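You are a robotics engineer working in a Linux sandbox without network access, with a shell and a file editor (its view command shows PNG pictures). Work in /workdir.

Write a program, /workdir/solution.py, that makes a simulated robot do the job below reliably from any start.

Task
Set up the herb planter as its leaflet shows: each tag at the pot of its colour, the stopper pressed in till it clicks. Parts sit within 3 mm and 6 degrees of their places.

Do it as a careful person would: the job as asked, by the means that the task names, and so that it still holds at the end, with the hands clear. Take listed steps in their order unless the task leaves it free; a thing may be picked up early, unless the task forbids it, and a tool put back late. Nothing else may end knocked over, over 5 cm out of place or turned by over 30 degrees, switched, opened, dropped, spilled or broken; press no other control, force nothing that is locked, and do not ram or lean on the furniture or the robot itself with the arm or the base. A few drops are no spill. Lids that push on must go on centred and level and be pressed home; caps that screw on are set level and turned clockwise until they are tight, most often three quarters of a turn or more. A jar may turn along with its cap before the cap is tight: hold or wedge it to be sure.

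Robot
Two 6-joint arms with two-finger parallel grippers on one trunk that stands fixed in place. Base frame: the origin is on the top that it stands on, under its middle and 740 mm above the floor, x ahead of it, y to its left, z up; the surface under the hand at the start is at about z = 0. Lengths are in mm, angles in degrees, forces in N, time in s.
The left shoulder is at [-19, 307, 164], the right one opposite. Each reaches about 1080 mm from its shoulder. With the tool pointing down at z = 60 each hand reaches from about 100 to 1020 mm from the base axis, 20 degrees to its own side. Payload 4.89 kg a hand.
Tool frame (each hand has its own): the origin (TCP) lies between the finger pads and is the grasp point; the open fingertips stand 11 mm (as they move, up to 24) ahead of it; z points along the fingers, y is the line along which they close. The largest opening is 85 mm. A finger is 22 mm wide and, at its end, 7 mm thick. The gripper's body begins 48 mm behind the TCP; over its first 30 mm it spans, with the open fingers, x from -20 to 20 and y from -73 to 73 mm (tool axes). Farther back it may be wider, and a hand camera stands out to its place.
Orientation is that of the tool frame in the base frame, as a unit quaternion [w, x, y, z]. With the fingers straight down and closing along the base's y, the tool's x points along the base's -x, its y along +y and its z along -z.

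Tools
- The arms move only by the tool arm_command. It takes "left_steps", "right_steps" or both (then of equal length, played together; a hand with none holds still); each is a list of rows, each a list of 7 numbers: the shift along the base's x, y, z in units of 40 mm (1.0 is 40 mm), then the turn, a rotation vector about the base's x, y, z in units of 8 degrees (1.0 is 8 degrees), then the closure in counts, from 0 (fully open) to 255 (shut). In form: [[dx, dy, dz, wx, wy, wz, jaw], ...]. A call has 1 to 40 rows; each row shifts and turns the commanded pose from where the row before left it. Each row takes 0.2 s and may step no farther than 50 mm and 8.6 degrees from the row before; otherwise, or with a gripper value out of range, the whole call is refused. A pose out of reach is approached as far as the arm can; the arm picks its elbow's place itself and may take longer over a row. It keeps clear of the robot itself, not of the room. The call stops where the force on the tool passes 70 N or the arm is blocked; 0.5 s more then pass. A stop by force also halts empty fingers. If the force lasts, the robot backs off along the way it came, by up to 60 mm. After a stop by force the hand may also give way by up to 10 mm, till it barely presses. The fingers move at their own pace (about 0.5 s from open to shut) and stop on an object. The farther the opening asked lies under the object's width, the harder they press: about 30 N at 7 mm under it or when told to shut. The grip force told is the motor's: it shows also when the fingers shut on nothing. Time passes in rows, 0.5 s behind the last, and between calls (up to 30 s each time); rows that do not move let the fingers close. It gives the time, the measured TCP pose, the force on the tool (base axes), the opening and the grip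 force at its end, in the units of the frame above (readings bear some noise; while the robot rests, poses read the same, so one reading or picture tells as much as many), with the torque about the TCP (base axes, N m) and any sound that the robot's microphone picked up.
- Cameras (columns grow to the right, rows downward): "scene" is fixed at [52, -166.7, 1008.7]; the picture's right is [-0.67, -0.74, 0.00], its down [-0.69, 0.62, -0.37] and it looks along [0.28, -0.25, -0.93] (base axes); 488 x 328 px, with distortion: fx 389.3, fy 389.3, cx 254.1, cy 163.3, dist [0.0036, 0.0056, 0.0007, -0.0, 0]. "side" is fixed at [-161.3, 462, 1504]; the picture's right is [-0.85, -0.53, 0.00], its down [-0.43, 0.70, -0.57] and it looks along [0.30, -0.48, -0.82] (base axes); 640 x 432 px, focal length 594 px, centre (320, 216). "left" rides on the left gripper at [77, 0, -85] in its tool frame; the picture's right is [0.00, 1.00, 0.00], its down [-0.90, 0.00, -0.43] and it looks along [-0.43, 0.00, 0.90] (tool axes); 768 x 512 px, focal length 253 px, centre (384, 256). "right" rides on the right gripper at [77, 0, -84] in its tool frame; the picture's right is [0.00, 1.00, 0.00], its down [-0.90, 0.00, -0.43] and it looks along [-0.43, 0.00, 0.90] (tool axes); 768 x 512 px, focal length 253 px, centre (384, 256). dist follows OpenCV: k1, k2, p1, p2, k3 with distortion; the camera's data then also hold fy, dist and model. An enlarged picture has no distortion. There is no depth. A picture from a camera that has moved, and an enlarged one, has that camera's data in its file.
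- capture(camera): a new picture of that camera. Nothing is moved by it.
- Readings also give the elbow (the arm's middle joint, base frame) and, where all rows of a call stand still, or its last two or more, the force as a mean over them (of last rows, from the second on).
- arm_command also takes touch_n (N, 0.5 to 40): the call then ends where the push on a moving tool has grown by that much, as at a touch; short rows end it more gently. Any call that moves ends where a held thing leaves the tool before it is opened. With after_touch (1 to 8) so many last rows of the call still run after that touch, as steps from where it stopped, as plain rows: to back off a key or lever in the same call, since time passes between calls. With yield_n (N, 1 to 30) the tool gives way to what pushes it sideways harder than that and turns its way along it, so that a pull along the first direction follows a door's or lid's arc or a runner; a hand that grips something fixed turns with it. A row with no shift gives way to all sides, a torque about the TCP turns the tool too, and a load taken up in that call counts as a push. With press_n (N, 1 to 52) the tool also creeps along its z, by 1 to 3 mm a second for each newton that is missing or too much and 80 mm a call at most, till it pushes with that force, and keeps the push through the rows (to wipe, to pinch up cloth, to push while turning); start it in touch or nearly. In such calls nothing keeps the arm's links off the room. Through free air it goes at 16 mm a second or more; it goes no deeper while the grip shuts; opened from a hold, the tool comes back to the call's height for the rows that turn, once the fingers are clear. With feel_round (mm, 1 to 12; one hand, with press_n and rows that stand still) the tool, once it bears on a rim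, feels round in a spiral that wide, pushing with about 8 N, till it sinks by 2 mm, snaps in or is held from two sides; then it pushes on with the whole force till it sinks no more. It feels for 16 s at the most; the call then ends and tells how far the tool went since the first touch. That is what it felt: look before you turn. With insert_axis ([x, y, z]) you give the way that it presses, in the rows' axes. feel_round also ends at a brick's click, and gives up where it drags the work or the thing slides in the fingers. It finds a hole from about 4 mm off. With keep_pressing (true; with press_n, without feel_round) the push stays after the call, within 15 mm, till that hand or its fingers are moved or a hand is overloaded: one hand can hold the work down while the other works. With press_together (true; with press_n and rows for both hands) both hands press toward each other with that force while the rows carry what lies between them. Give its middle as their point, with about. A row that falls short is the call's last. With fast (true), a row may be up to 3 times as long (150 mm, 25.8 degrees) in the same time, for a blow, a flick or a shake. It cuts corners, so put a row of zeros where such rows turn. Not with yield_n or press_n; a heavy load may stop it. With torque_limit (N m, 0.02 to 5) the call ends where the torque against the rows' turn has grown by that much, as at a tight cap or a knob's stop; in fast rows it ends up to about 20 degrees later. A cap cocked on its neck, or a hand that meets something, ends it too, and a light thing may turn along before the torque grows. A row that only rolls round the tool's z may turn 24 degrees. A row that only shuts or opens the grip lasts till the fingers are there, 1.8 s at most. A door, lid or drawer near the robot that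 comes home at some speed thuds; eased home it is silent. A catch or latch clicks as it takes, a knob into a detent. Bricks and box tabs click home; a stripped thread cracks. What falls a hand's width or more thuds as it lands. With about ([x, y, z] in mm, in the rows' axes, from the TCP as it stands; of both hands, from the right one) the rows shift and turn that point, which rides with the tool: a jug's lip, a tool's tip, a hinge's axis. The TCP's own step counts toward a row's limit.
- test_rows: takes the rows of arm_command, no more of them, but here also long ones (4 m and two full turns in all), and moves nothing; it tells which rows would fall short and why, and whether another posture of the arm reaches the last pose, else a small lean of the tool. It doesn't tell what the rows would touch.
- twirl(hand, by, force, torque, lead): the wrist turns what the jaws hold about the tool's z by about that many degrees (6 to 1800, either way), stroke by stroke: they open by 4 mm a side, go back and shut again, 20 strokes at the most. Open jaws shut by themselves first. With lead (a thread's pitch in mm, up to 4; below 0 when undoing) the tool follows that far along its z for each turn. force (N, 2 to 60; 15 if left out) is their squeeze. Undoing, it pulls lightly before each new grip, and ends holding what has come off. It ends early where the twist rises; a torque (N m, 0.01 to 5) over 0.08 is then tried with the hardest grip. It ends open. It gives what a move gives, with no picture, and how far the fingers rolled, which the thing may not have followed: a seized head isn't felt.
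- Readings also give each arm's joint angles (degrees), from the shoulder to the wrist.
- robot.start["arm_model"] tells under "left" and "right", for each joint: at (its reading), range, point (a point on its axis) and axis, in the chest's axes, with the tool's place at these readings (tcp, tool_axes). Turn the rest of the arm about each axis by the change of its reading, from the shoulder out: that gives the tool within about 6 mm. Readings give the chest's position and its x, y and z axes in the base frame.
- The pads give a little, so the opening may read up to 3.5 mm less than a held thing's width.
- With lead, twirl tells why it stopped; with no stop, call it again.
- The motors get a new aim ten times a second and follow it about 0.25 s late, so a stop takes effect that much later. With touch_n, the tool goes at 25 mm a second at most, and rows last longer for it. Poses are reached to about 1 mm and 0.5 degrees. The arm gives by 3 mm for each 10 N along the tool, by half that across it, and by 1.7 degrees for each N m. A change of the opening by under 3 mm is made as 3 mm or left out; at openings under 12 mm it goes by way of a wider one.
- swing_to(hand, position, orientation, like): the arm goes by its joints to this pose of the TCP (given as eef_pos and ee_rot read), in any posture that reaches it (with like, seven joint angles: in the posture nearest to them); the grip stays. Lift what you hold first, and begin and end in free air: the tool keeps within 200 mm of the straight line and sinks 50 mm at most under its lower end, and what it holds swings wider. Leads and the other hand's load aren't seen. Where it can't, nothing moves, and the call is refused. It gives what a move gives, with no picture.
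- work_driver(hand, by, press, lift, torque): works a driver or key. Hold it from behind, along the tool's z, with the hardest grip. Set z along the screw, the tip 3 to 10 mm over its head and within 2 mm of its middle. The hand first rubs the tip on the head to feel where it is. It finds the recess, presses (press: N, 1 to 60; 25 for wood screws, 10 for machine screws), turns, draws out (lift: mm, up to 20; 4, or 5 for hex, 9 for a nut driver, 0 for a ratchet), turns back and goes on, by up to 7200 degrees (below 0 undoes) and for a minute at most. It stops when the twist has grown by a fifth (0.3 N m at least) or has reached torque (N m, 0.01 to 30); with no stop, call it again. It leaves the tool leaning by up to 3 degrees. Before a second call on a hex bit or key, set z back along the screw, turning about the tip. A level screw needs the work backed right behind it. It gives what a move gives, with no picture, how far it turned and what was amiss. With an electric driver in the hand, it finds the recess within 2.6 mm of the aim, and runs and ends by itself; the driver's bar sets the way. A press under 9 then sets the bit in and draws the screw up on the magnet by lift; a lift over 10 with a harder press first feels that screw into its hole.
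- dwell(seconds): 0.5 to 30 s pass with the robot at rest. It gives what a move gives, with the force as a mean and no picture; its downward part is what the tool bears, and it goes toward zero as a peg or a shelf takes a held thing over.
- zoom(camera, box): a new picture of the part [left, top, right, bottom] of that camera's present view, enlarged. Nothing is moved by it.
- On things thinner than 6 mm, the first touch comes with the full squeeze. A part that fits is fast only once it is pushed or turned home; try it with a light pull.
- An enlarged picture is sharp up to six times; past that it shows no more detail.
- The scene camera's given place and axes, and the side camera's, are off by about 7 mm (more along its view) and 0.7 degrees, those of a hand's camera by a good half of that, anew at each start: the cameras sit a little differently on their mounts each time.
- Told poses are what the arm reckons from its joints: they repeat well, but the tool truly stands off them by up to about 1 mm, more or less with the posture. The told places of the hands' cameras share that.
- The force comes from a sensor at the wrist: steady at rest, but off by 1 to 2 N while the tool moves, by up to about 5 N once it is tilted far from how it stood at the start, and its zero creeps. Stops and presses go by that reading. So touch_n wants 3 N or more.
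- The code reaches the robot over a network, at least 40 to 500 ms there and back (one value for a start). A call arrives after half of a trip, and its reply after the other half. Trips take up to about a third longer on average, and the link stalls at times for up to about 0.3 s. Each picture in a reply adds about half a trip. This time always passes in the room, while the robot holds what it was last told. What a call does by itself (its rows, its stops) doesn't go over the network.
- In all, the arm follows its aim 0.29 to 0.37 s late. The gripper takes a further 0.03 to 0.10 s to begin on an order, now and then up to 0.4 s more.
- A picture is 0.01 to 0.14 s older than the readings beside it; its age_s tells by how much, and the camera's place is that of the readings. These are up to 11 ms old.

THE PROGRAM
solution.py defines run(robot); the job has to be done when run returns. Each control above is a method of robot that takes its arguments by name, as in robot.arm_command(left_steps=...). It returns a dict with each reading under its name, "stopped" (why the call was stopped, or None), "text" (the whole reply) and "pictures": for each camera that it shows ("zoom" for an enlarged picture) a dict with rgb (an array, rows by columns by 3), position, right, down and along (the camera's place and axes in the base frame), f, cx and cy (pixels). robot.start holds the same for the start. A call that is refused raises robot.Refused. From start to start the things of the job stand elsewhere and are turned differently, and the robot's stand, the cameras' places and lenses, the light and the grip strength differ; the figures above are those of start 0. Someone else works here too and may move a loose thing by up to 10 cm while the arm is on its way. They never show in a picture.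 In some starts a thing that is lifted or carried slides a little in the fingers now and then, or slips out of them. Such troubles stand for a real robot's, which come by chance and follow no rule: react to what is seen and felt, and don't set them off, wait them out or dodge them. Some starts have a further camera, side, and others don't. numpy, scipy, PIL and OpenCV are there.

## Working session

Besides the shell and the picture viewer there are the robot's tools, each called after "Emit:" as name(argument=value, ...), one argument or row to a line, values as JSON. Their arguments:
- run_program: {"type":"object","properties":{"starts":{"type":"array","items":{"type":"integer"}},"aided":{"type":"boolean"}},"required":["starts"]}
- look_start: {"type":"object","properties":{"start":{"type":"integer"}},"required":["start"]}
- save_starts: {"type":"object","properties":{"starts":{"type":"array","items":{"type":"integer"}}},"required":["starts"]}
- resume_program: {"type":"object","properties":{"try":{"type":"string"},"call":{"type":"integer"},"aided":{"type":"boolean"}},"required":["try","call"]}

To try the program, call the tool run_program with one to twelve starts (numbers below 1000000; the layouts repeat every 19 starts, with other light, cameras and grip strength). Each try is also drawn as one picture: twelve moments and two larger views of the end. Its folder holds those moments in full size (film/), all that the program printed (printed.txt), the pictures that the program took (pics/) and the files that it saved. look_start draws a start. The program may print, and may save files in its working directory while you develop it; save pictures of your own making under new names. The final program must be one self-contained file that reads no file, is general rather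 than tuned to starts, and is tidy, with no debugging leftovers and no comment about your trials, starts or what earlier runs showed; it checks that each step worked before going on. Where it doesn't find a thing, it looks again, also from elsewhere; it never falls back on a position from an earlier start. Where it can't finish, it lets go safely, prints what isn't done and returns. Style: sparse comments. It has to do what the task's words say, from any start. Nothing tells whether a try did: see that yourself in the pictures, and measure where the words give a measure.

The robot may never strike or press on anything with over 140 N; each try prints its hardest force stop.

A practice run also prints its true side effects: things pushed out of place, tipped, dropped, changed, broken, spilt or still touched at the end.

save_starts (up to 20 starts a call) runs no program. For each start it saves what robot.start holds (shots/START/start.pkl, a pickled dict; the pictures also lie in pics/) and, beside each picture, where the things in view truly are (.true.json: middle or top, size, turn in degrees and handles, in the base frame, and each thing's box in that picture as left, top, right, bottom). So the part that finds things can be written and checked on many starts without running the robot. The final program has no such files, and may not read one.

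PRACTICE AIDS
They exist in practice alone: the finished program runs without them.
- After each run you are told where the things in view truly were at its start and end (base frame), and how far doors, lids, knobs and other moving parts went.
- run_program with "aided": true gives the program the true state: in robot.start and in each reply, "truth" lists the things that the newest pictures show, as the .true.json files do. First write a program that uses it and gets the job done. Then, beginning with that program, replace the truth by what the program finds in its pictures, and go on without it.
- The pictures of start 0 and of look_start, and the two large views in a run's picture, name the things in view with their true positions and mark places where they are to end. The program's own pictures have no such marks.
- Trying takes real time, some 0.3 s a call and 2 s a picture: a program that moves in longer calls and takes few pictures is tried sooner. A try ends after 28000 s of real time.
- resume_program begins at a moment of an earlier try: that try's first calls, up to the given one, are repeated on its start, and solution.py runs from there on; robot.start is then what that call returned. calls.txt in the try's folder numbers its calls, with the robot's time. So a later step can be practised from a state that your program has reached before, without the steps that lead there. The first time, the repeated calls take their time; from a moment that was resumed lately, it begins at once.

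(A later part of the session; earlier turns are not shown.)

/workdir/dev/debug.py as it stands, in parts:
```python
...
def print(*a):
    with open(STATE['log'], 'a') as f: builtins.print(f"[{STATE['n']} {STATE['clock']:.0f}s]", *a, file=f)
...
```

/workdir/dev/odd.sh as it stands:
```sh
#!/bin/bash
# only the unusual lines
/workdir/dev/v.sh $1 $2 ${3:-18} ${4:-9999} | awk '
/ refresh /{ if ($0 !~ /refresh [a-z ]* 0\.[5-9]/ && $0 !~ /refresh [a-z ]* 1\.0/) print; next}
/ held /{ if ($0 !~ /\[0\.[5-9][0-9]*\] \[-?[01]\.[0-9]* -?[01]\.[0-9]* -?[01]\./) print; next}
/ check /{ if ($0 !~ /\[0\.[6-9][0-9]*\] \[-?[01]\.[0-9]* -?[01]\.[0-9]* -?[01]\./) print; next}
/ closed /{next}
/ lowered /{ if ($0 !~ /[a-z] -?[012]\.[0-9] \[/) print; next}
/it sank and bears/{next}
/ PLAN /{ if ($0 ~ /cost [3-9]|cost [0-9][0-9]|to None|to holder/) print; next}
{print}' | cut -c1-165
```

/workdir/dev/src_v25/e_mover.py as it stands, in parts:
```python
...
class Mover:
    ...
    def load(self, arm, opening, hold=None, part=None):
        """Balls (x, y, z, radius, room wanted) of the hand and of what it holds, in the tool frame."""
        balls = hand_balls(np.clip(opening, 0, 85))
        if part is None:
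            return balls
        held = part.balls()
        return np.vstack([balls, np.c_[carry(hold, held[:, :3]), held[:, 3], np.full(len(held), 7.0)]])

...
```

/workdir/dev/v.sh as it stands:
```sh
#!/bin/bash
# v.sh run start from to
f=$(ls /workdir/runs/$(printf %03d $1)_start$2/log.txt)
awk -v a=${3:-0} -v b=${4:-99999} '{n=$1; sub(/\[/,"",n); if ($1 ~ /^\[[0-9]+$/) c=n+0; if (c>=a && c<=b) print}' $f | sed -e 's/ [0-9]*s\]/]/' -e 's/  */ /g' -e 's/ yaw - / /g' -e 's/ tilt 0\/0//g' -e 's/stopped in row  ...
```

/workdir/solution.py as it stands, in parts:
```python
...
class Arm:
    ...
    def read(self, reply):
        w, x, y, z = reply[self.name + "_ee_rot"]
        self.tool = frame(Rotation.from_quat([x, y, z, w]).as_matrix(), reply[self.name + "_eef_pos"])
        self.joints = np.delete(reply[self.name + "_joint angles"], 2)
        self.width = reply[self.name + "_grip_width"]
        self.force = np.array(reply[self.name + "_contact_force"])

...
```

```bash
cd /workdir && for s in 82 85 87 88; do echo == $s; dev/odd.sh 27 $s; done 2>&1 | cut -c1-170 | head -90
```

```text
== 82
[28] held deck [0.66] [-0.5 -1.1 -2.4 3. 0. -0. ] | err [-0.3 -0.2 -0.7] yaw 0.3 tilt 3/3 
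[41] identify stopper 0.61 [399. -539.5 11.9] | err [-0. 1.5 -0.1]
[41] check stopper [0.65] [273.8 -12.3 -68.9 0. 0. 90.1] | err [-0.1 1.5 -0.2] | err [-0.9 0.2 -0.8] yaw -0.1
[52] held stopper [0.44] [0. 0.4 0. -0. -0. 0. ] | err [0.9 -1. -0.6] tilt 0/1 
[57] >> None ['heard: snap']
[58] pushed stopper -1.7 True [-0.1 -2. 33.9]
[108] >> the held thing left the tool []
[108] Fitting the basil pot: what the hand held has slipped out
[112] identify basil pot 0.13 [352.9 187. 45.9] | err [-1.1 0. -0.1] tilt 180/0
[114] identify basil pot 0.57 [352.6 187. 45.9] | err [-1.4 0. -0.1]
[120] identify basil pot 0.59 [353. 186.9 45.9] | err [-1. -0.1 -0.1]
[120] check basil pot [0.81] [-246.4 -88.2 -34. 0. 0. 90.1] | err [-1. -0.1 -0.1] | err [-1.4 0.4 -0.7] yaw -0.1
[181] calibrated deck left [-0.5 -3.1 7.2 -0.4 0.2 -0.1]
[217] PLAN chive tag left cost 3.0 lean -30 w5 hand [23.5 -0. 54.2] to deck [399. -129.9 59. ]
[241] The planter is set up.
[241] cpu 106
== 85
[28] held deck [0.78] [-0.2 -0.6 -3. 4. -0. -0. ] | err [-0.4 0.4 -0.8] yaw 0.5 tilt 4/5 
[41] identify stopper 0.76 [329.5 -485.1 12. ] | err [0.5 0.9 -0. ]
[41] check stopper [0.9] [268.6 -32.2 -69. 0. -0. 90.2] | err [0.5 0.9 -0. ] | err [-0.4 -0.6 -0.5] yaw -0.2
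[52] held stopper [0.44] [-0. 0. 0. -0. -0. 0.] | err [0.4 -0.3 0.1] 
[57] >> None ['heard: snap']
[58] pushed stopper -1.9 True [-2.7 -0.1 38. ]
[77] lowered gauge tube 39.8 [-0.4 -0.4 -0.1]
[78] felt gauge tube 36.3
[99] held float [0.41] [-0. 0.1 -0. -0.1 -0. 0. ] | err [0.6 -0.2 0.2] 
[153] >> the held thing left the tool []
[153] Fitting the thyme pot: what the hand held has slipped out
[160] identify thyme pot 0.40 [200.3 244.3 43.8] | err [-0.7 -0.7 -0.2]
[166] identify thyme pot 0.53 [200.4 244.5 43.9] | err [-0.6 -0.5 -0.1]
[166] check thyme pot [0.86] [-393.8 -193.5 -33.7 0. 0.1 90.3] | err [-0.6 -0.5 -0.1] | err [-0.2 -0.2 -0.5] yaw -0.3
[166] PLAN thyme pot left cost 3.0 lean -10 w56 hand [0. -2.1 67.8] to deck [391.6 -150.3 34.1]
[173] calibrated deck left [2.3 -1.4 0.1 0.2 0.4 0.5]
[215] narrowing basil tag 6.1
[252] The planter is set up.
[252] cpu 101
== 87
[21] rival gauge tube 0.00 None 
[41] identify stopper 0.81 [373.9 -427. 26. ] | err [1.9 2. -0. ]
[41] check stopper [0.92] [213.3 10. -55.1 0. 0. 89.9] | err [1.9 2. -0. ] | err [0.4 1.3 -0.4] yaw 0.1
[48] calibrated deck left [-2.5 -1.2 -5.6 0.4 0.1 0.1]
[59] held stopper [0.53] [0.2 -2.4 -1. -0.4 -0. -0. ] | err [1.4 1.4 -1.6] 
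[64] >> None ['heard: snap']
[65] pushed stopper -4.7 True [-4.8 9.4 35.7]
[114] >> the held thing left the tool []
[114] Fitting the basil pot: what the hand held has slipped out
[118] identify basil pot 0.09 [443.6 177.6 45.9] | err [0.6 0.6 -0.1] tilt 180/0
[120] identify basil pot 0.54 [444.1 176.8 45.9] | err [1.1 -0.2 -0.1]
[126] identify basil pot 0.63 [443.7 177.6 45.9] | err [0.7 0.6 -0.1]
[126] check basil pot [0.85] [-186.6 52. -34.6 -0.1 0.1 90. ] | err [0.8 0.6 -0.1] | err [0.7 -0. -0.3] yaw -0.0
[197] lowered thyme tag 17.7 [-0.9 0.1 1.1]
[198] >> it sank and bears again, or is held from two sides []
[198] felt thyme tag -0.5
[242] The planter is set up.
[242] cpu 99
== 88
[24] calibrated deck left [-0.8 2.7 -1.8 -0.2 -0.1 -0.3]
[40] >> it sank and bears again, or is held from two sides []
[40] felt deck -0.3
[49] identify stopper 0.81 [374.3 -554.5 11.9] | err [0.3 0.5 -0.1]
[49] check stopper [0.88] [289.1 -37.9 -69. 0. 0. 90. ] | err [0.3 0.5 -0.1] | err [0.1 -0.4 -0.6] yaw 0.0
[65] >> None ['heard: snap']
[66] pushed stopper 0.4 True [-4.6 6.5 36.4]
[78] rival float 0.00 None 
[119] >> the held thing left the tool []
[119] Fitting the basil pot: what the hand held has slipped out
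[123] identify basil pot 0.09 [290.6 128.3 27.9] | err [8.6 -17.7 -18.1] tilt 78/0
[125] identify basil pot 0.54 [282.5 145.5 45.9] | err [0.5 -0.5 -0.1]
[131] identify basil pot 0.58 [282.4 146. 45.9] | err [0.4 -0. -0.1]
[131] check basil pot [0.77] [-205.5 -158.4 -33.7 -0. 0. 90. ] | err [0.4 -0. -0.1] | err [-0.1 -0.4 -1. ] yaw 0.0
[203] lowered thyme tag 18.2 [-0.3 0.2 0.7]
[204] >> it sank and bears again, or is held from two sides []
[204] felt thyme tag 0.6
[225] PLAN chive tag left cost 3.1 lean -30 w5 hand [23.5 -0. 54.2] to deck [399. -129.6 59.3]
[249] The planter is set up.
[249] cpu 104
```

```bash
cd /workdir && export OMP_NUM_THREADS=1 && cat > dev/slips.py <<'E'
import sys,glob,pickle,re
for f in sorted(glob.glob('/workdir/runs/0*_start*/rec.pkl')):
    n=int(f.split('/')[3][:3])
    if n<14: continue
    try: R=pickle.load(open(f,'rb'))['rec']
    except Exception as e: continue
    for i,(nm,k,r) in enumerate(R):
        if isinstance(r,dict) and 'left the tool' in (r.get('stopped') or ''):
            hand='left' if 'left_steps' in k else 'right'
            p=R[i-1][2]
            if not isinstance(p,dict) or hand+'_grip_width' not in p: 
                p=R[i-2][2]
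            print(f.split('/')[3],i+1,hand,r['stopped'][:20],'rows',len(k[hand+'_steps']),'before w',p.get(hand+'_grip_width'),'F',p.get(hand+'_grasp_force'),'z',p[hand+'_eef_pos'][2],'->',r[hand+'_eef_pos'][2],'w',r[hand+'_grip_width'],'F',r[hand+'_grasp_force'])
E
python dev/slips.py
```

```text
017_start41 263 right stopped in row 5 (ri rows 5 before w 4.8 F 34.6 z 59.5 -> 89.5 w 0.0 F 28.6
019_start55 61 left stopped in row 3 (le rows 4 before w 26.4 F 40.4 z 38.3 -> 56.3 w 10.4 F 0.0
022_start44 103 right stopped in row 8 (ri rows 16 before w 55.4 F 35.5 z 122.7 -> 216.4 w 41.8 F 0.1
022_start44 131 right stopped in row 7 (ri rows 7 before w 56.2 F 35.6 z 41.0 -> 95.5 w 42.1 F 0.1
022_start51 27 right stopped in row 5 (ri rows 10 before w 20.7 F 39.9 z 54.6 -> 130.2 w 6.7 F 0.0
022_start54 76 left stopped in row 6 (le rows 16 before w 21.4 F 26.9 z 119.6 -> 191.3 w 9.0 F 0.1
023_start57 145 right the held thing left  rows 8 before w 55.9 F 33.1 z 124.2 -> 246.3 w 41.5 F 0.0
023_start57 236 right the held thing left  rows 5 before w 40.1 F 33.9 z 94.1 -> 178.1 w 25.9 F 0.0
023_start57 275 right the held thing left  rows 10 before w 40.1 F 33.5 z 89.0 -> 177.0 w 25.9 F 0.1
023_start61 90 right the held thing left  rows 5 before w 13.9 F 39.7 z 159.3 -> 209.1 w 0.0 F 32.5
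023_start61 184 right the held thing left  rows 9 before w 40.0 F 39.8 z 92.5 -> 231.5 w 25.7 F 0.1
023_start62 27 right stopped in row 5 (ri rows 15 before w 20.8 F 34.8 z 53.4 -> 96.2 w 6.9 F 0.1
023_start62 88 left the held thing left  rows 8 before w 22.1 F 34.9 z 57.3 -> 114.8 w 9.9 F 0.0
023_start62 174 left the held thing left  rows 8 before w 13.9 F 34.8 z 160.1 -> 214.1 w 0.0 F 28.1
023_start63 52 right the held thing left  rows 6 before w 22.7 F 32.9 z 56.0 -> 145.5 w 10.4 F 0.0
023_start63 208 left stopped in row 5 (le rows 16 before w 55.4 F 32.9 z 122.8 -> 213.0 w 41.8 F 0.0
023_start63 306 left the held thing left  rows 9 before w 40.0 F 32.5 z 89.0 -> 219.1 w 25.9 F 0.0
023_start64 34 left the held thing left  rows 6 before w 20.7 F 35.9 z 52.2 -> 123.7 w 6.7 F 0.1
023_start64 80 right the held thing left  rows 9 before w 22.7 F 35.7 z 54.1 -> 144.4 w 10.4 F 0.1
023_start64 202 left the held thing left  rows 6 before w 56.0 F 35.8 z 121.8 -> 222.0 w 41.7 F 0.2
023_start64 241 right the held thing left  rows 5 before w 55.2 F 36.0 z 123.7 -> 213.2 w 42.0 F 0.1
023_start64 301 right the held thing left  rows 5 before w 40.0 F 35.6 z 87.5 -> 171.5 w 26.0 F 0.1
023_start66 72 right the held thing left  rows 5 before w 20.4 F 30.7 z 118.7 -> 188.1 w 7.1 F 0.0
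023_start66 141 left the held thing left  rows 7 before w 13.6 F 30.6 z 155.9 -> 214.4 w 0.0 F 22.1
023_start66 220 left the held thing left  rows 10 before w 54.7 F 30.7 z 122.1 -> 269.9 w 42.0 F 0.0
023_start67 27 right the held thing left  rows 6 before w 20.8 F 34.8 z 52.8 -> 142.6 w 6.8 F 0.1
023_start67 73 right the held thing left  rows 6 before w 22.9 F 35.1 z 54.3 -> 144.2 w 10.5 F 0.1
023_start67 148 left the held thing left  rows 7 before w 21.1 F 34.7 z 125.9 -> 195.6 w 8.4 F 0.1
023_start67 207 right the held thing left  rows 9 before w 56.1 F 34.9 z 122.8 -> 210.4 w 41.5 F 0.1
023_start67 260 left the held thing left  rows 8 before w 55.5 F 34.0 z 122.2 -> 224.7 w 42.5 F 0.1
023_start67 299 right the held thing left  rows 6 before w 55.5 F 34.8 z 121.1 -> 217.6 w 42.5 F 0.0
023_start67 371 left the held thing left  rows 5 before w 40.0 F 34.4 z 89.3 -> 173.0 w 26.0 F 0.0
023_start67 409 left the held thing left  rows 10 before w 40.0 F 34.5 z 89.1 -> 219.9 w 26.0 F 0.0
023_start68 58 left the held thing left  rows 7 before w 22.8 F 26.9 z 74.2 -> 146.1 w 9.1 F 0.0
023_start68 117 left the held thing left  rows 5 before w 14.1 F 27.5 z 156.8 -> 206.9 w 0.0 F 21.7
023_start68 192 right the held thing left  rows 10 before w 55.9 F 26.9 z 123.3 -> 247.0 w 41.4 F 0.1
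023_start68 249 left the held thing left  rows 10 before w 39.9 F 27.0 z 89.5 -> 234.0 w 25.8 F 0.0
024_start57 145 right the held thing left  rows 8 before w 55.9 F 33.6 z 123.5 -> 243.9 w 41.5 F 0.0
024_start57 201 right the held thing left  rows 5 before w 40.1 F 33.6 z 88.5 -> 173.1 w 25.9 F 0.1
024_start57 239 right the held thing left  rows 10 before w 40.1 F 33.8 z 88.9 -> 171.9 w 25.9 F 0.0
024_start62 83 left the held thing left  rows 8 before w 22.4 F 34.4 z 56.7 -> 88.2 w 9.9 F 0.0
024_start62 167 left the held thing left  rows 8 before w 13.9 F 35.1 z 159.5 -> 214.0 w 0.0 F 28.2
024_start62 232 right the held thing left  rows 6 before w 56.1 F 35.2 z 123.7 -> 213.9 w 41.6 F 0.0
024_start62 272 right the held thing left  rows 10 before w 55.1 F 35.2 z 122.2 -> 226.2 w 41.9 F 0.1
024_start62 368 left the held thing left  rows 7 before w 5.0 F 32.4 z 89.3 -> 228.9 w 0.0 F 27.6
024_start63 51 right the held thing left  rows 6 before w 22.7 F 33.0 z 58.9 -> 149.5 w 8.6 F 0.2
024_start63 255 left the held thing left  rows 9 before w 40.0 F 32.8 z 89.1 -> 210.9 w 25.9 F 0.1
024_start67 27 right the held thing left  rows 6 before w 21.1 F 35.0 z 52.5 -> 142.0 w 6.8 F 0.2
024_start67 73 right the held thing left  rows 6 before w 22.9 F 34.5 z 54.6 -> 145.5 w 9.3 F 0.2
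024_start67 145 left the held thing left  rows 7 before w 21.1 F 34.5 z 126.3 -> 195.8 w 8.4 F 0.0
024_start67 206 right the held thing left  rows 9 before w 55.5 F 34.7 z 122.4 -> 210.6 w 42.5 F 0.0
024_start67 245 left the held thing left  rows 8 before w 56.1 F 34.7 z 121.5 -> 225.5 w 41.5 F 0.0
024_start67 324 right the held thing left  rows 6 before w 55.5 F 34.9 z 122.0 -> 217.8 w 42.5 F 0.1
024_start67 369 left the held thing left  rows 5 before w 40.0 F 34.8 z 89.1 -> 172.5 w 26.0 F 0.1
024_start67 407 left the held thing left  rows 10 before w 40.0 F 35.1 z 89.2 -> 219.2 w 26.0 F 0.1
024_start67 491 left the held thing left  rows 5 before w 4.7 F 32.2 z 88.9 -> 172.6 w 0.0 F 28.3
024_start68 58 left the held thing left  rows 7 before w 22.8 F 26.5 z 73.1 -> 154.6 w 9.1 F 0.1
024_start68 117 left the held thing left  rows 5 before w 14.1 F 26.9 z 156.7 -> 206.6 w 0.0 F 21.6
024_start68 239 right the held thing left  rows 10 before w 55.9 F 26.6 z 123.5 -> 246.9 w 42.2 F 0.0
024_start68 306 left the held thing left  rows 10 before w 39.9 F 27.5 z 88.9 -> 210.7 w 25.8 F 0.0
025_start69 58 left the held thing left  rows 8 before w 22.4 F 39.2 z 60.4 -> 145.3 w 10.0 F 0.0
025_start69 146 right the held thing left  rows 11 before w 21.6 F 40.0 z 126.6 -> 193.9 w 7.2 F 0.1
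025_start69 204 right stopped in row 7 (ri rows 7 before w 55.6 F 39.4 z 68.5 -> 124.0 w 42.4 F 0.1
025_start69 245 left the held thing left  rows 11 before w 55.2 F 39.8 z 122.2 -> 230.3 w 42.0 F 0.1
025_start69 313 left the held thing left  rows 11 before w 40.0 F 39.8 z 88.7 -> 236.9 w 25.6 F 0.1
025_start69 397 left the held thing left  rows 8 before w 4.8 F 37.0 z 88.6 -> 229.1 w 0.0 F 31.5
025_start70 51 right the held thing left  rows 7 before w 22.8 F 32.1 z 51.9 -> 141.9 w 8.7 F 0.1
025_start70 124 right the held thing left  rows 8 before w 20.7 F 33.2 z 118.4 -> 196.1 w 7.1 F 0.1
025_start70 163 left the held thing left  rows 10 before w 14.0 F 32.5 z 156.5 -> 215.2 w 0.0 F 27.1
025_start70 265 left the held thing left  rows 10 before w 55.7 F 32.9 z 121.8 -> 270.2 w 42.3 F 0.1
025_start70 338 right the held thing left  rows 7 before w 40.0 F 33.4 z 78.6 -> 219.1 w 26.0 F 0.0
025_start71 117 right the held thing left  rows 6 before w 55.9 F 26.7 z 122.4 -> 211.9 w 42.0 F 0.0
025_start71 159 right the held thing left  rows 7 before w 55.6 F 27.2 z 121.9 -> 222.0 w 41.7 F 0.0
025_start71 239 right the held thing left  rows 6 before w 4.8 F 24.3 z 81.1 -> 193.4 w 0.0 F 21.7
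025_start72 98 left the held thing left  rows 10 before w 13.6 F 37.7 z 155.5 -> 214.8 w 0.0 F 27.2
025_start72 260 right the held thing left  rows 6 before w 55.7 F 37.7 z 123.2 -> 212.9 w 42.5 F 0.1
025_start72 300 right the held thing left  rows 11 before w 55.7 F 37.9 z 122.5 -> 228.7 w 42.5 F 0.2
025_start73 79 left the held thing left  rows 8 before w 21.8 F 38.9 z 118.4 -> 193.5 w 7.7 F 0.0
025_start74 58 left the held thing left  rows 7 before w 22.8 F 31.4 z 52.9 -> 117.3 w 9.2 F 0.0
025_start74 126 left the held thing left  rows 10 before w 21.1 F 31.5 z 126.2 -> 200.5 w 8.4 F 0.0
025_start74 164 left the held thing left  rows 6 before w 13.6 F 31.4 z 160.2 -> 211.5 w 0.0 F 23.2
025_start74 202 left the held thing left  rows 11 before w 56.0 F 31.4 z 122.4 -> 222.2 w 41.6 F 0.1
025_start74 241 right the held thing left  rows 9 before w 55.2 F 31.8 z 124.8 -> 228.0 w 42.4 F 0.0
025_start74 280 left the held thing left  rows 9 before w 55.2 F 32.2 z 123.9 -> 257.4 w 42.0 F 0.1
025_start74 318 left the held thing left  rows 6 before w 40.0 F 32.0 z 88.6 -> 200.9 w 26.0 F 0.1
025_start74 356 left the held thing left  rows 10 before w 40.0 F 31.7 z 88.4 -> 238.4 w 26.0 F 0.0
025_start74 467 left the held thing left  rows 7 before w 4.8 F 30.1 z 89.1 -> 229.4 w 0.0 F 26.2
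025_start75 59 right the held thing left  rows 6 before w 22.4 F 41.6 z 52.4 -> 132.7 w 9.9 F 0.0
025_start75 125 left the held thing left  rows 7 before w 21.3 F 42.2 z 125.7 -> 195.2 w 8.0 F 0.0
025_start75 168 right the held thing left  rows 10 before w 13.7 F 42.1 z 155.9 -> 215.5 w 0.0 F 30.1
025_start75 290 right the held thing left  rows 10 before w 55.5 F 42.0 z 122.3 -> 215.6 w 42.6 F 0.1
025_start75 390 right the held thing left  rows 10 before w 39.9 F 42.2 z 89.1 -> 236.2 w 25.5 F 0.0
025_start75 461 right the held thing left  rows 9 before w 39.9 F 41.0 z 91.5 -> 231.7 w 25.5 F 0.1
025_start77 61 right the held thing left  rows 8 before w 22.8 F 31.5 z 55.7 -> 124.6 w 9.2 F 0.0
025_start77 163 left the held thing left  rows 6 before w 20.8 F 31.8 z 127.2 -> 196.7 w 8.1 F 0.1
025_start77 279 left the held thing left  rows 8 before w 40.0 F 31.6 z 89.0 -> 188.9 w 26.0 F 0.0
026_start72 99 left the held thing left  rows 10 before w 13.6 F 38.2 z 156.0 -> 215.4 w 0.0 F 28.1
026_start75 59 right the held thing left  rows 6 before w 22.8 F 41.8 z 52.0 -> 132.5 w 10.3 F 0.1
026_start75 126 left the held thing left  rows 7 before w 21.3 F 42.1 z 126.6 -> 196.1 w 8.0 F 0.0
026_start75 169 right the held thing left  rows 10 before w 13.7 F 41.8 z 156.1 -> 214.7 w 0.0 F 30.5
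026_start75 233 right the held thing left  rows 10 before w 55.5 F 41.5 z 123.2 -> 216.5 w 42.6 F 0.0
026_start75 337 right the held thing left  rows 10 before w 39.9 F 42.0 z 89.8 -> 236.3 w 25.5 F 0.1
026_start75 376 right the held thing left  rows 9 before w 39.9 F 42.0 z 88.7 -> 229.2 w 25.5 F 0.1
026_start78 27 right the held thing left  rows 7 before w 20.9 F 30.6 z 53.8 -> 144.0 w 6.9 F 0.1
026_start78 100 right the held thing left  rows 11 before w 20.9 F 31.0 z 119.0 -> 187.7 w 7.1 F 0.0
026_start78 178 left the held thing left  rows 11 before w 13.6 F 30.9 z 158.7 -> 216.5 w 0.0 F 22.3
026_start79 58 left the held thing left  rows 9 before w 21.9 F 37.7 z 57.4 -> 133.7 w 9.9 F 0.1
026_start79 164 right the held thing left  rows 8 before w 56.1 F 38.5 z 122.5 -> 226.5 w 41.7 F 0.1
026_start79 204 right the held thing left  rows 7 before w 56.1 F 38.1 z 123.3 -> 243.4 w 41.7 F 0.1
026_start79 243 left the held thing left  rows 7 before w 39.9 F 37.9 z 89.0 -> 229.4 w 25.5 F 0.0
026_start79 299 left the held thing left  rows 10 before w 4.8 F 35.1 z 89.1 -> 220.6 w 0.0 F 30.3
026_start80 29 right the held thing left  rows 11 before w 20.9 F 35.7 z 53.8 -> 175.7 w 6.9 F 0.1
026_start80 141 right the held thing left  rows 9 before w 55.6 F 35.5 z 122.6 -> 216.4 w 41.6 F 0.1
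026_start80 234 left the held thing left  rows 6 before w 40.0 F 35.8 z 88.7 -> 166.5 w 25.6 F 0.1
026_start80 278 right the held thing left  rows 11 before w 40.0 F 36.2 z 85.6 -> 218.0 w 26.0 F 0.0
026_start81 73 left the held thing left  rows 9 before w 22.9 F 35.6 z 56.9 -> 125.0 w 8.8 F 0.1
026_start81 270 left the held thing left  rows 11 before w 40.0 F 35.9 z 89.0 -> 217.6 w 25.9 F 0.2
026_start82 27 right the held thing left  rows 7 before w 20.8 F 27.3 z 52.8 -> 142.8 w 7.1 F 0.0
026_start82 88 left the held thing left  rows 6 before w 23.2 F 27.1 z 56.3 -> 146.8 w 9.6 F 0.3
026_start82 177 right the held thing left  rows 8 before w 20.5 F 26.4 z 125.0 -> 193.6 w 7.8 F 0.0
026_start82 297 left the held thing left  rows 11 before w 40.0 F 26.8 z 88.8 -> 229.9 w 26.0 F 0.1
026_start82 423 left the held thing left  rows 9 before w 4.7 F 24.8 z 88.8 -> 234.5 w 0.0 F 21.8
027_start82 108 right stopped in row 4 (ri rows 16 before w 55.5 F 26.9 z 122.2 -> 211.6 w 41.5 F 0.1
027_start85 153 right stopped in row 7 (ri rows 7 before w 55.6 F 37.9 z 67.2 -> 123.1 w 42.4 F 0.1
027_start87 114 left stopped in row 7 (le rows 7 before w 56.2 F 32.3 z 67.2 -> 123.1 w 42.5 F 0.1
027_start88 119 right stopped in row 7 (ri rows 7 before w 55.2 F 34.0 z 66.8 -> 122.0 w 42.0 F 0.0
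```

```bash
cd /workdir && awk 'length>120{print FILENAME":"FNR": "length": "$0}' dev/src/*.py
```

```text
dev/src/a_shapes.py:76: 123:                 edges += segments(self.points[np.delete(hull.simplices[i], j)], a, b, max(self.high - self.low) / 30 + 1.5)
dev/src/a_shapes.py:114: 130:     arcs = [circle(x + i * (length / 2 - radius), y + j * (width / 2 - radius), z, radius, 12)[3 * k:3 * k + (4 if radius else 1)]
dev/src/a_shapes.py:136: 132:         edges += [(edge, self.colour, True) for hole in holes for edge in segments(hole, Z, Z, np.ptp(hole, axis=0).max() / 60 + 3)]
dev/src/b_kit.py:34: 146:     rings = [oblong(0, 0, z, 290 - 2 * inset, 102 - 2 * inset, 6 - inset)[:-1] for inset, z in ((4.5, 1), (0.5, 6), (0.4, 66.5), (1.5, TANK_TOP))]
dev/src/b_kit.py:59: 123:         Part("gauge tube", [lathe([(10.9, 39.7), (10.9, 62)], "grey"), lathe([(6.8, 0), (7.7, 1.2), (7.7, 39.7)], "grey")],
dev/src/b_kit.py:72: 161:         grips = [Grip(40, 2.4, 0, np.vstack([spine(19, 44, 0, y) for y in (-2, 2)])), Grip(5, 3.6, 90, np.vstack([spine(19, 44, x) for x in range(-18, 19, 4)]))]
dev/src/c_arm.py:84: 138:                  (wrist, across, (40, 85), 42), (wrist + 127 * across, neck, (-22,), 54), (wrist + 127 * across, neck, (20, 60, 105), 42)]
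dev/src/d_view.py:155: 159:         points, outward, outline, colours = carry(thing.pose, (p + q)[keep] / 2), outward[keep] @ thing.pose[:3, :3].T, outline[keep], thing.edge_colours[keep]
dev/src/d_view.py:204: 122:             slope[:, bodies.index(thing)] = np.c_[world @ axes, np.radians(np.cross(points - thing.centre, world)) @ axes]
dev/src/d_z_find.py:15: 126:     return (20, 20, 0.1, 0.05, 0.05, 0.01 if is_upright_round(thing, thing.pose if pose is None else pose) else 20), np.eye(3)
dev/src/d_z_find.py:72: 125:                 spins = ROUND[:1] if is_upright_round(thing, rest) else ROUND[::1 if thing.radius > 4 * thing.high[0] else 2]
dev/src/d_z_find.py:130: 133:             rated = [(agreement(thing, pose, [sight]), pose) for pose in poses if is_near(carry(pose, thing.middle), centre, radius)]
dev/src/d_z_find.py:136: 125:         if all(norm(carry(pose - p, thing.middle)) > thing.radius / 2 or np.abs(pose - p)[2, 2:].max() > 0.5 for p in tried):
dev/src/d_z_find.py:141: 123:     return max([(0.0, None)] + [polish(thing, pose @ flip, sights, others) for pose in poses for flip in flips], key=FIRST)
dev/src/d_z_find.py:147: 124:     benches = [Solid(list(product((x, 0), (y, 2000), (0, z))), "mixed") for x, y, z in ((-510, 930, 70), (-400, 1035, 160))]
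dev/src/e_mover.py:144: 121:             nodes = start + self.random.random((count, 1)) * (end - start) + self.random.normal(size=(count, 6)) * spread
dev/src/e_mover.py:180: 122:             if np.abs(np.diff(joints, axis=0)).max() < 20 and (room >= np.minimum(room[[0, -1]].min(0) - 0.1, 1.5)).all():
dev/src/f_scene.py:117: 123:             starts.sort(key=lambda pose: -sum((np.abs(carry(inv(pose), tag.centre)[:2]) < (65, 45)).all() for tag in tags))
dev/src/f_scene.py:131: 121:                 whole = (np.array([400, -200, 0]), 700) if self.tank.pose is None else (self.tank.centre - 70 * Y, reach)
dev/src/f_scene.py:178: 125:         spots = [(x + dx, y + dy, 30) for dx, dy in ((0, -310), (-220, -300), (130, -310), (-220, 0), (-150, 280), (80, 280),
dev/src/f_scene.py:211: 129:             apart = norm(carry(pose, thing.middle) - centre) > 6 or not thing.solids[0].is_round and norm(twist(pose, known)) > 8
dev/src/f_scene.py:235: 125:             if thing in self.standing() and thing is not target and not thing.fitted and norm(thing.centre - view.eye) < 300:
dev/src/f_scene.py:275: 123:         trials = [(0.03, pose, resting(part, pose), REACHES) for pose in poses + list(poses_at(part, spot, self.supports))]
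dev/src/f_scene.py:280: 130:             gains = [view.overlap(part, flipped, depths)[0] - view.overlap(part, part.pose, depths)[0] for view, depths in sights]
dev/src/f_scene.py:284: 129:             share = self.inspect(part, views, [(0, part.pose, staying(part), (2,)), (0.15, part.pose, askew, (12, 8) + REACHES)])
dev/src/g_plan.py:40: 128:         free = np.min([carry(pose @ spin[0], tips)[..., 2].min(1) - 3.7 - floor for (pose, floor), spin in zip(ends, spins)], 0)
dev/src/g_plan.py:96: 122:         tops = [t.pose[2, 3] + t.high[2] for t in self.supports if t is not part and t.pose is not None and over(t, spot)]
dev/src/g_plan.py:130: 128:         return plan._replace(place=spins[self.best_pose(plan.arm, plan.park, part, plan.goal.pose @ spins, plan.grip, hand)[1]])
dev/src/g_plan.py:140: 122:         space = np.min([t.distance(spots) for t in others] + [ball_gaps(spots[None], a.balls())[0] for a in self.arms], 0)
dev/src/g_plan.py:149: 124:         """The plan for a part's next move: to its seat or, if that is much easier, to a stopover; None if there is none."""
dev/src/g_plan.py:176: 123:             return np.min(np.array([t.distance(centres) for t in self.others(part)] + list(ball_gaps(centres[None], feet)))
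dev/src/g_plan.py:186: 124:         """Random poses of the shut hand with its tip behind a part, or on it if it lies flat, and how far aside each is."""
dev/src/g_plan.py:188: 127:         tools = np.array([frame(rotation) @ DOWN for rotation in Rotation.from_euler("zyz", angles, degrees=True).as_matrix()])
dev/src/g_plan.py:197: 125:             rise = np.maximum(self.random.uniform(-0.4, 0.7, count), 0) * (body[:, 2].max() - floor) * (tilt(part.pose) > 45)
dev/src/h_job.py:24: 125:         stopped = self.command(arm, line(arm.tool, shift(z=height - arm.tool[2, 3]) @ arm.tool, 3), touch_n=force)["stopped"]
dev/src/h_job.py:120: 126:             trials += [(0.12, shift(z=-drop) @ start, ((0.2, 0.3, 1, 0.4, 0.2, spin), axes), (6, 4, 3, 2)) for drop in (4, 8)]
dev/src/h_job.py:160: 121:         if not (snaps and self.stopper_home) and gap(plan) > (np.clip(part.sink - 5, 4.5, 14) if plan.goal.base else 14):
```

```bash
cd /workdir && cat > dev/unused.py <<'E'
import ast,collections,re
src=open('/workdir/solution.py').read();tree=ast.parse(src)
words=collections.Counter(re.findall(r'[A-Za-z_]\w*',src))
for n in ast.walk(tree):
    if isinstance(n,(ast.FunctionDef,ast.ClassDef)) and words[n.name]<2: print('unused def',n.name)
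    if isinstance(n,ast.FunctionDef):
        st={x.id for x in ast.walk(n) if isinstance(x,ast.Name) and isinstance(x.ctx,ast.Store)}|{a.arg for a in n.args.args}
        ld={x.id for x in ast.walk(n) if isinstance(x,ast.Name) and isinstance(x.ctx,ast.Load)}
        u=st-ld-{'_','self'}
        if u: print('unused in',n.name,u)
for n in tree.body:
    if isinstance(n,ast.Assign):
        for x in ast.walk(n.targets[0]):
            if isinstance(x,ast.Name) and words[x.id]<2: print('unused const',x.id)
    if isinstance(n,(ast.Import,ast.ImportFrom)):
        for a in n.names:
            if words[a.asname or a.name]<2: print('unused import',a.name)
st={x.attr for x in ast.walk(tree) if isinstance(x,ast.Attribute) and isinstance(x.ctx,ast.Store)}
ld={x.attr for x in ast.walk(tree) if isinstance(x,ast.Attribute) and isinstance(x.ctx,ast.Load)}
print('attrs never read',st-ld)
E
python dev/unused.py; cat dev/debug.py
```

```text
unused in load {'arm'}
unused in sight_held {'share'}
attrs never read {'force'}


import pickle, time, builtins, traceback, os
NAMES={'planter deck':'deck','filler stopper':'stopper','gauge tube':'gauge tube','gauge float':'float','orange basil pot':'basil pot','blue chive pot':'chive pot','yellow thyme pot':'thyme pot','orange basil tag':'basil tag','blue chive tag':'chive tag','yellow thyme tag':'thyme tag','planter tank':'tank','planter parts holder':'holder','herb planter leaflet':'leaflet'}
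np.set_printoptions(suppress=True, precision=1, linewidth=200)
STATE = dict(n=0, clock=0, truth={}, log='log.txt', sheet=[], t0=time.process_time())
def print(*a):
    with open(STATE['log'], 'a') as f: builtins.print(f"[{STATE['n']} {STATE['clock']:.0f}s]", *a, file=f)
def _truth(r):
    T = r.get('truth')
    if T:
        for t in (T['things'] if isinstance(T, dict) else T):
            if t['name'] in NAMES: STATE['truth'][NAMES[t['name']]] = (t, STATE['n'])
DROPS = 0.0
def _drop(k):
    job = STATE['job']; rng = STATE.setdefault('rng', np.random.default_rng(int(abs(job.arms[0].tool[0, 3] * 10) + job.arms[1].tool[2, 3] * 1000)))
    for a in job.arms:
        rows = k.get(a.name + '_steps')
        if rows and a.held and len(k) == 1 and len(rows) > 9 and sum(r[2] > 0 for r in rows[:2]) and np.abs(np.array(rows)[:, :2]).sum() > 2 and a.held.name not in STATE.setdefault('seen', set()):
            STATE['seen'].add(a.held.name)
            if rng.random() < DROPS * (0.3 if a.held.name == 'deck' else 0.7 if 'pot' in a.held.name else 1.3):
                i = int(rng.integers(1, 7)); jaw = rows[0][6]
                k[a.name + '_steps'] = rows[:i] + [r[:6] + [max(jaw - 3 * (min(a.grip.width, 14) + 7), 0)] for r in rows[i:i + 3]] + [[0] * 6 + [jaw]] * 2
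                print('DROP', a.held.name, i); return True
class Recorder:
    def __init__(s, robot):
        s.robot, s.start, s.Refused, s.rec = robot, robot.start, robot.Refused, []
        _truth(s.start)
    def __getattr__(s, name):
        def call(**k):
            STATE['n'] += 1
            fake = name == 'arm_command' and _drop(k)
            try: r = getattr(s.robot, name)(**k)
            except s.Refused as e:
                s.rec.append((name, k, str(e))); raise
            if fake: r = dict(r, stopped='the held thing left the tool')
            STATE['clock'] = r.get('clock', STATE['clock']); _truth(r)
            q = dict(r); q['pictures'] = {c: {a: b for a, b in p.items() if a != 'rgb'} for c, p in (r.get('pictures') or {}).items()}
            s.rec.append((name, k, q))
            if r.get('stopped') and 'touch_n' not in k or 'heard' in r.get('text', ''):
                print('   >>', r.get('stopped'), [l for l in r['text'].splitlines() if 'heard' in l])
            return r
        return call
def _err(thing, pose):
    if thing.name not in STATE['truth'] or pose is None: return ''
    t, n = STATE['truth'][thing.name]
    d = carry(pose, thing.middle) - t['centre']
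    yaw = (np.degrees(np.arctan2(pose[1, 0], pose[0, 0])) - t['yaw'] + 90) % 180 - 90
    return f"| err {d} yaw {'-' if thing.solids[0].is_round else round(yaw, 1)} tilt {tilt(pose):.0f}/{t['tilt']}" + ('' if n >= STATE['n'] - 0 else f' (old {n})')
def _six(T): return np.r_[T[:3, 3], twist(np.eye(4), T)]
def _crop(job, view, part, label):
    c = view.project(part.centre); h = int(np.clip(part.radius * view.focal / norm(part.centre - view.eye) * 1.5, 50, 380)); k = 130 / h
    im = cv2.warpAffine(np.clip(view.image, 0, 255).astype(np.uint8), np.array([[k, 0, -(c[0] - h) * k], [0, k, -(c[1] - h) * k]]), (260, 260), flags=cv2.INTER_CUBIC)
    for t in {part, job.base_of(part)}:
        if t.pose is None: continue
        P, N, o, w = view.edges(t, job.others(t), 2)
        for p, oo, ww in zip(view.project(P), o, w):
            cv2.circle(im, tuple(np.int32((p - c + h) * k * 16).tolist()), 10, (0, 255, 255) if abs(oo) < .8 and ww[0] > .15 * ww[1] else (255, 0, 255), -1, cv2.LINE_AA, 4)
    cv2.putText(im, f"{STATE['n']} {label}", (3, 12), 0, .42, (255, 255, 0), 1)
    STATE['sheet'].append(im)
def _note(self, what, thing=None, *a):
    name = thing.name if thing else ''
    if what in ('identify', 'refresh', 'rival'):
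        print(f'  {what} {name} {a[0]:.2f}', None if a[1] is None else carry(a[1], thing.middle), _err(thing, a[1]), *[round(float(x), 2) for x in a[2:]])
    elif what == 'plan':
        P = a[0]; h = turn(Z, -P.grip.spin) @ P.hand
        print(f"PLAN {name} {P.arm.name} cost {P.cost:.1f} lean {np.degrees(np.arctan2(-h[1, 2], -h[2, 2])):.0f} w{P.grip.width} hand {P.hand[:3, 3]} to {P.goal.base and P.goal.base.name} {P.goal.pose[:3, 3]}")
    elif what in ('held', 'check'):
        print(f'  {what} {name}', [round(float(v), 2) for v in a[0].values()], _six(a[1]), *[round(float(x), 2) for x in a[3:]], _err(thing, thing.pose), _err(self.base_of(thing), self.base_of(thing).pose) * (what == 'check'))
        _crop(self, a[2], thing, what + ' ' + name)
    elif what == 'surveyed':
        print('SURVEY walls', [t.pose[:2, 3] for t in self.things[-4:-2]], 'rel', self.things[-4].pose[1, 3] + 200 - self.tank.centre[1], self.things[-3].pose[0, 3] - 200 - self.tank.centre[0], 'mount', _six(self.arms[0].mount.pose))
        for t in self.things[:-4]: print('     ', t.name, None if t.pose is None else t.centre, _err(t, t.pose))
    else:
        print(f'  {what} {name}', *[round(float(x), 1) if isinstance(x, (float, np.floating)) else x for x in a])
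Scene.note = _note
SNAPS = []
def _vs(v): return dict(n=v.n, arm=v.arm.name, balls=v.balls, told=v.told, focal=v.focal, centre=v.centre)
def _hook(cls, kind, getpart, getviews):
    old = getattr(cls, kind)
    def new(self, *a):
        SNAPS.append(dict(kind=kind, part=getpart(a).name, views=[_vs(v) for v in getviews(a)], things=[(t.name, None if t.pose is None else t.pose.copy(), t.fitted) for t in self.things],
            arms=[dict(tool=m.tool, width=m.width, hold=m.hold, held=m.held and m.held.name, grip=m.grip and tuple(m.grip), mount=m.mount.pose, gain=m.gain, joints=m.joints) for m in self.arms], truth=dict(STATE['truth'])))
        return old(self, *a)
    setattr(cls, kind, new)
_hook(Job, 'sight_held', lambda a: a[0].held, lambda a: [a[1]])
_hook(Scene, 'track', lambda a: a[0], lambda a: [a[1]])
_hook(Scene, 'inspect', lambda a: a[0], lambda a: a[1])
_look = Scene.look
def _look2(self, arm):
    v = _look(self, arm); v.n = STATE['n']; return v
Scene.look = _look2
def run(robot):
    R = Recorder(robot); job = Job(R); STATE['job'] = job
    try: job.run()
    except Exception: print('CRASH', traceback.format_exc())
    print('cpu', round(time.process_time() - STATE['t0']))
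    if STATE['log'] == 'log.txt':
        pickle.dump(dict(start=robot.start, rec=R.rec), open('rec.pkl', 'wb'))
    pickle.dump(SNAPS, open(STATE['log'].replace('log.txt', 'snaps.pkl'), 'wb'))
    S = STATE['sheet']
    if S:
        S += [S[0] * 0] * (-len(S) % 6)
        cv2.imwrite(STATE['log'].replace('log.txt', 'sheet.jpg'), np.vstack([np.hstack(S[i:i + 6]) for i in range(0, len(S), 6)])[..., ::-1])
    builtins.print(*[l for l in open(STATE['log']) if any(k in l for k in ('Fitting', 'Setting', 'Giving', 'CRASH', 'Not fitted', 'set up', 'Putting'))][:8], sep='')
```

```bash
cd /workdir && grep -l CRASH runs/*/log.txt; for f in $(grep -l CRASH runs/*/log.txt | tail -4); do echo $f; grep -A40 CRASH $f | grep -B3 -E '^[A-Za-z.]*Error' | cut -c1-170; done; grep -n "self.load(\|def load" dev/src/*.py dev/*.py | cut -c1-170; grep -n "\.force" dev/src/*.py | cut -c1-140
```

```text
runs/017_start40/log.txt
runs/017_start41/log.txt
runs/017_start40/log.txt
  File "solution.py", line 1211, in seat
    return self.tank.pose @ DECK_ON_TANK if part is self.deck else self.deck.pose @ part.seat
                                                                   ~~~~~~~~~~~~~~~^~~~~~~~~~~
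ValueError: matmul: Input operand 0 does not have enough dimensions (has 0, gufunc core with signature (n?,k),(k,m?)->(n?,m?) requires 1)
runs/017_start41/log.txt
  File "solution.py", line 1211, in seat
    return self.tank.pose @ DECK_ON_TANK if part is self.deck else self.deck.pose @ part.seat
                                                                   ~~~~~~~~~~~~~~~^~~~~~~~~~~
ValueError: matmul: Input operand 0 does not have enough dimensions (has 0, gufunc core with signature (n?,k),(k,m?)->(n?,m?) requires 1)
dev/src/e_mover.py:72:    def load(self, arm, opening, hold=None, part=None):
dev/src/e_mover.py:174:        load = self.load(arm, width, arm.hold, arm.held)
dev/src/e_mover.py:211:        joints, load = arm.inverse(tools), self.load(arm, max(arm.width, arm.opening), arm.hold, arm.held)
dev/src/h_job.py:132:            if self.room(arm, arm.inverse(aside), self.load(arm, arm.width, arm.hold, arm.held)).min() > 1.5:
dev/cases.py:3:def load():
dev/common.py:3:def load_start(s):
dev/common.py:10:def load_pic(path):
dev/data.py:8:def load(s): return pickle.load(open(logs()[s],'rb'))
dev/src/c_arm.py:61:        self.force = np.array(reply[self.name + "_contact_force"])
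dev/src/h_job.py:149:        self.note("lowered", part, gap(plan), arm.force)
dev/src/h_job.py:158:            self.note("pushed", part, gap(plan), self.stopper_home, arm.force)
dev/src/h_job.py:201:        self.note("pressed", part, arm.tool[2, 3] - tool[2, 3], arm.force)
```

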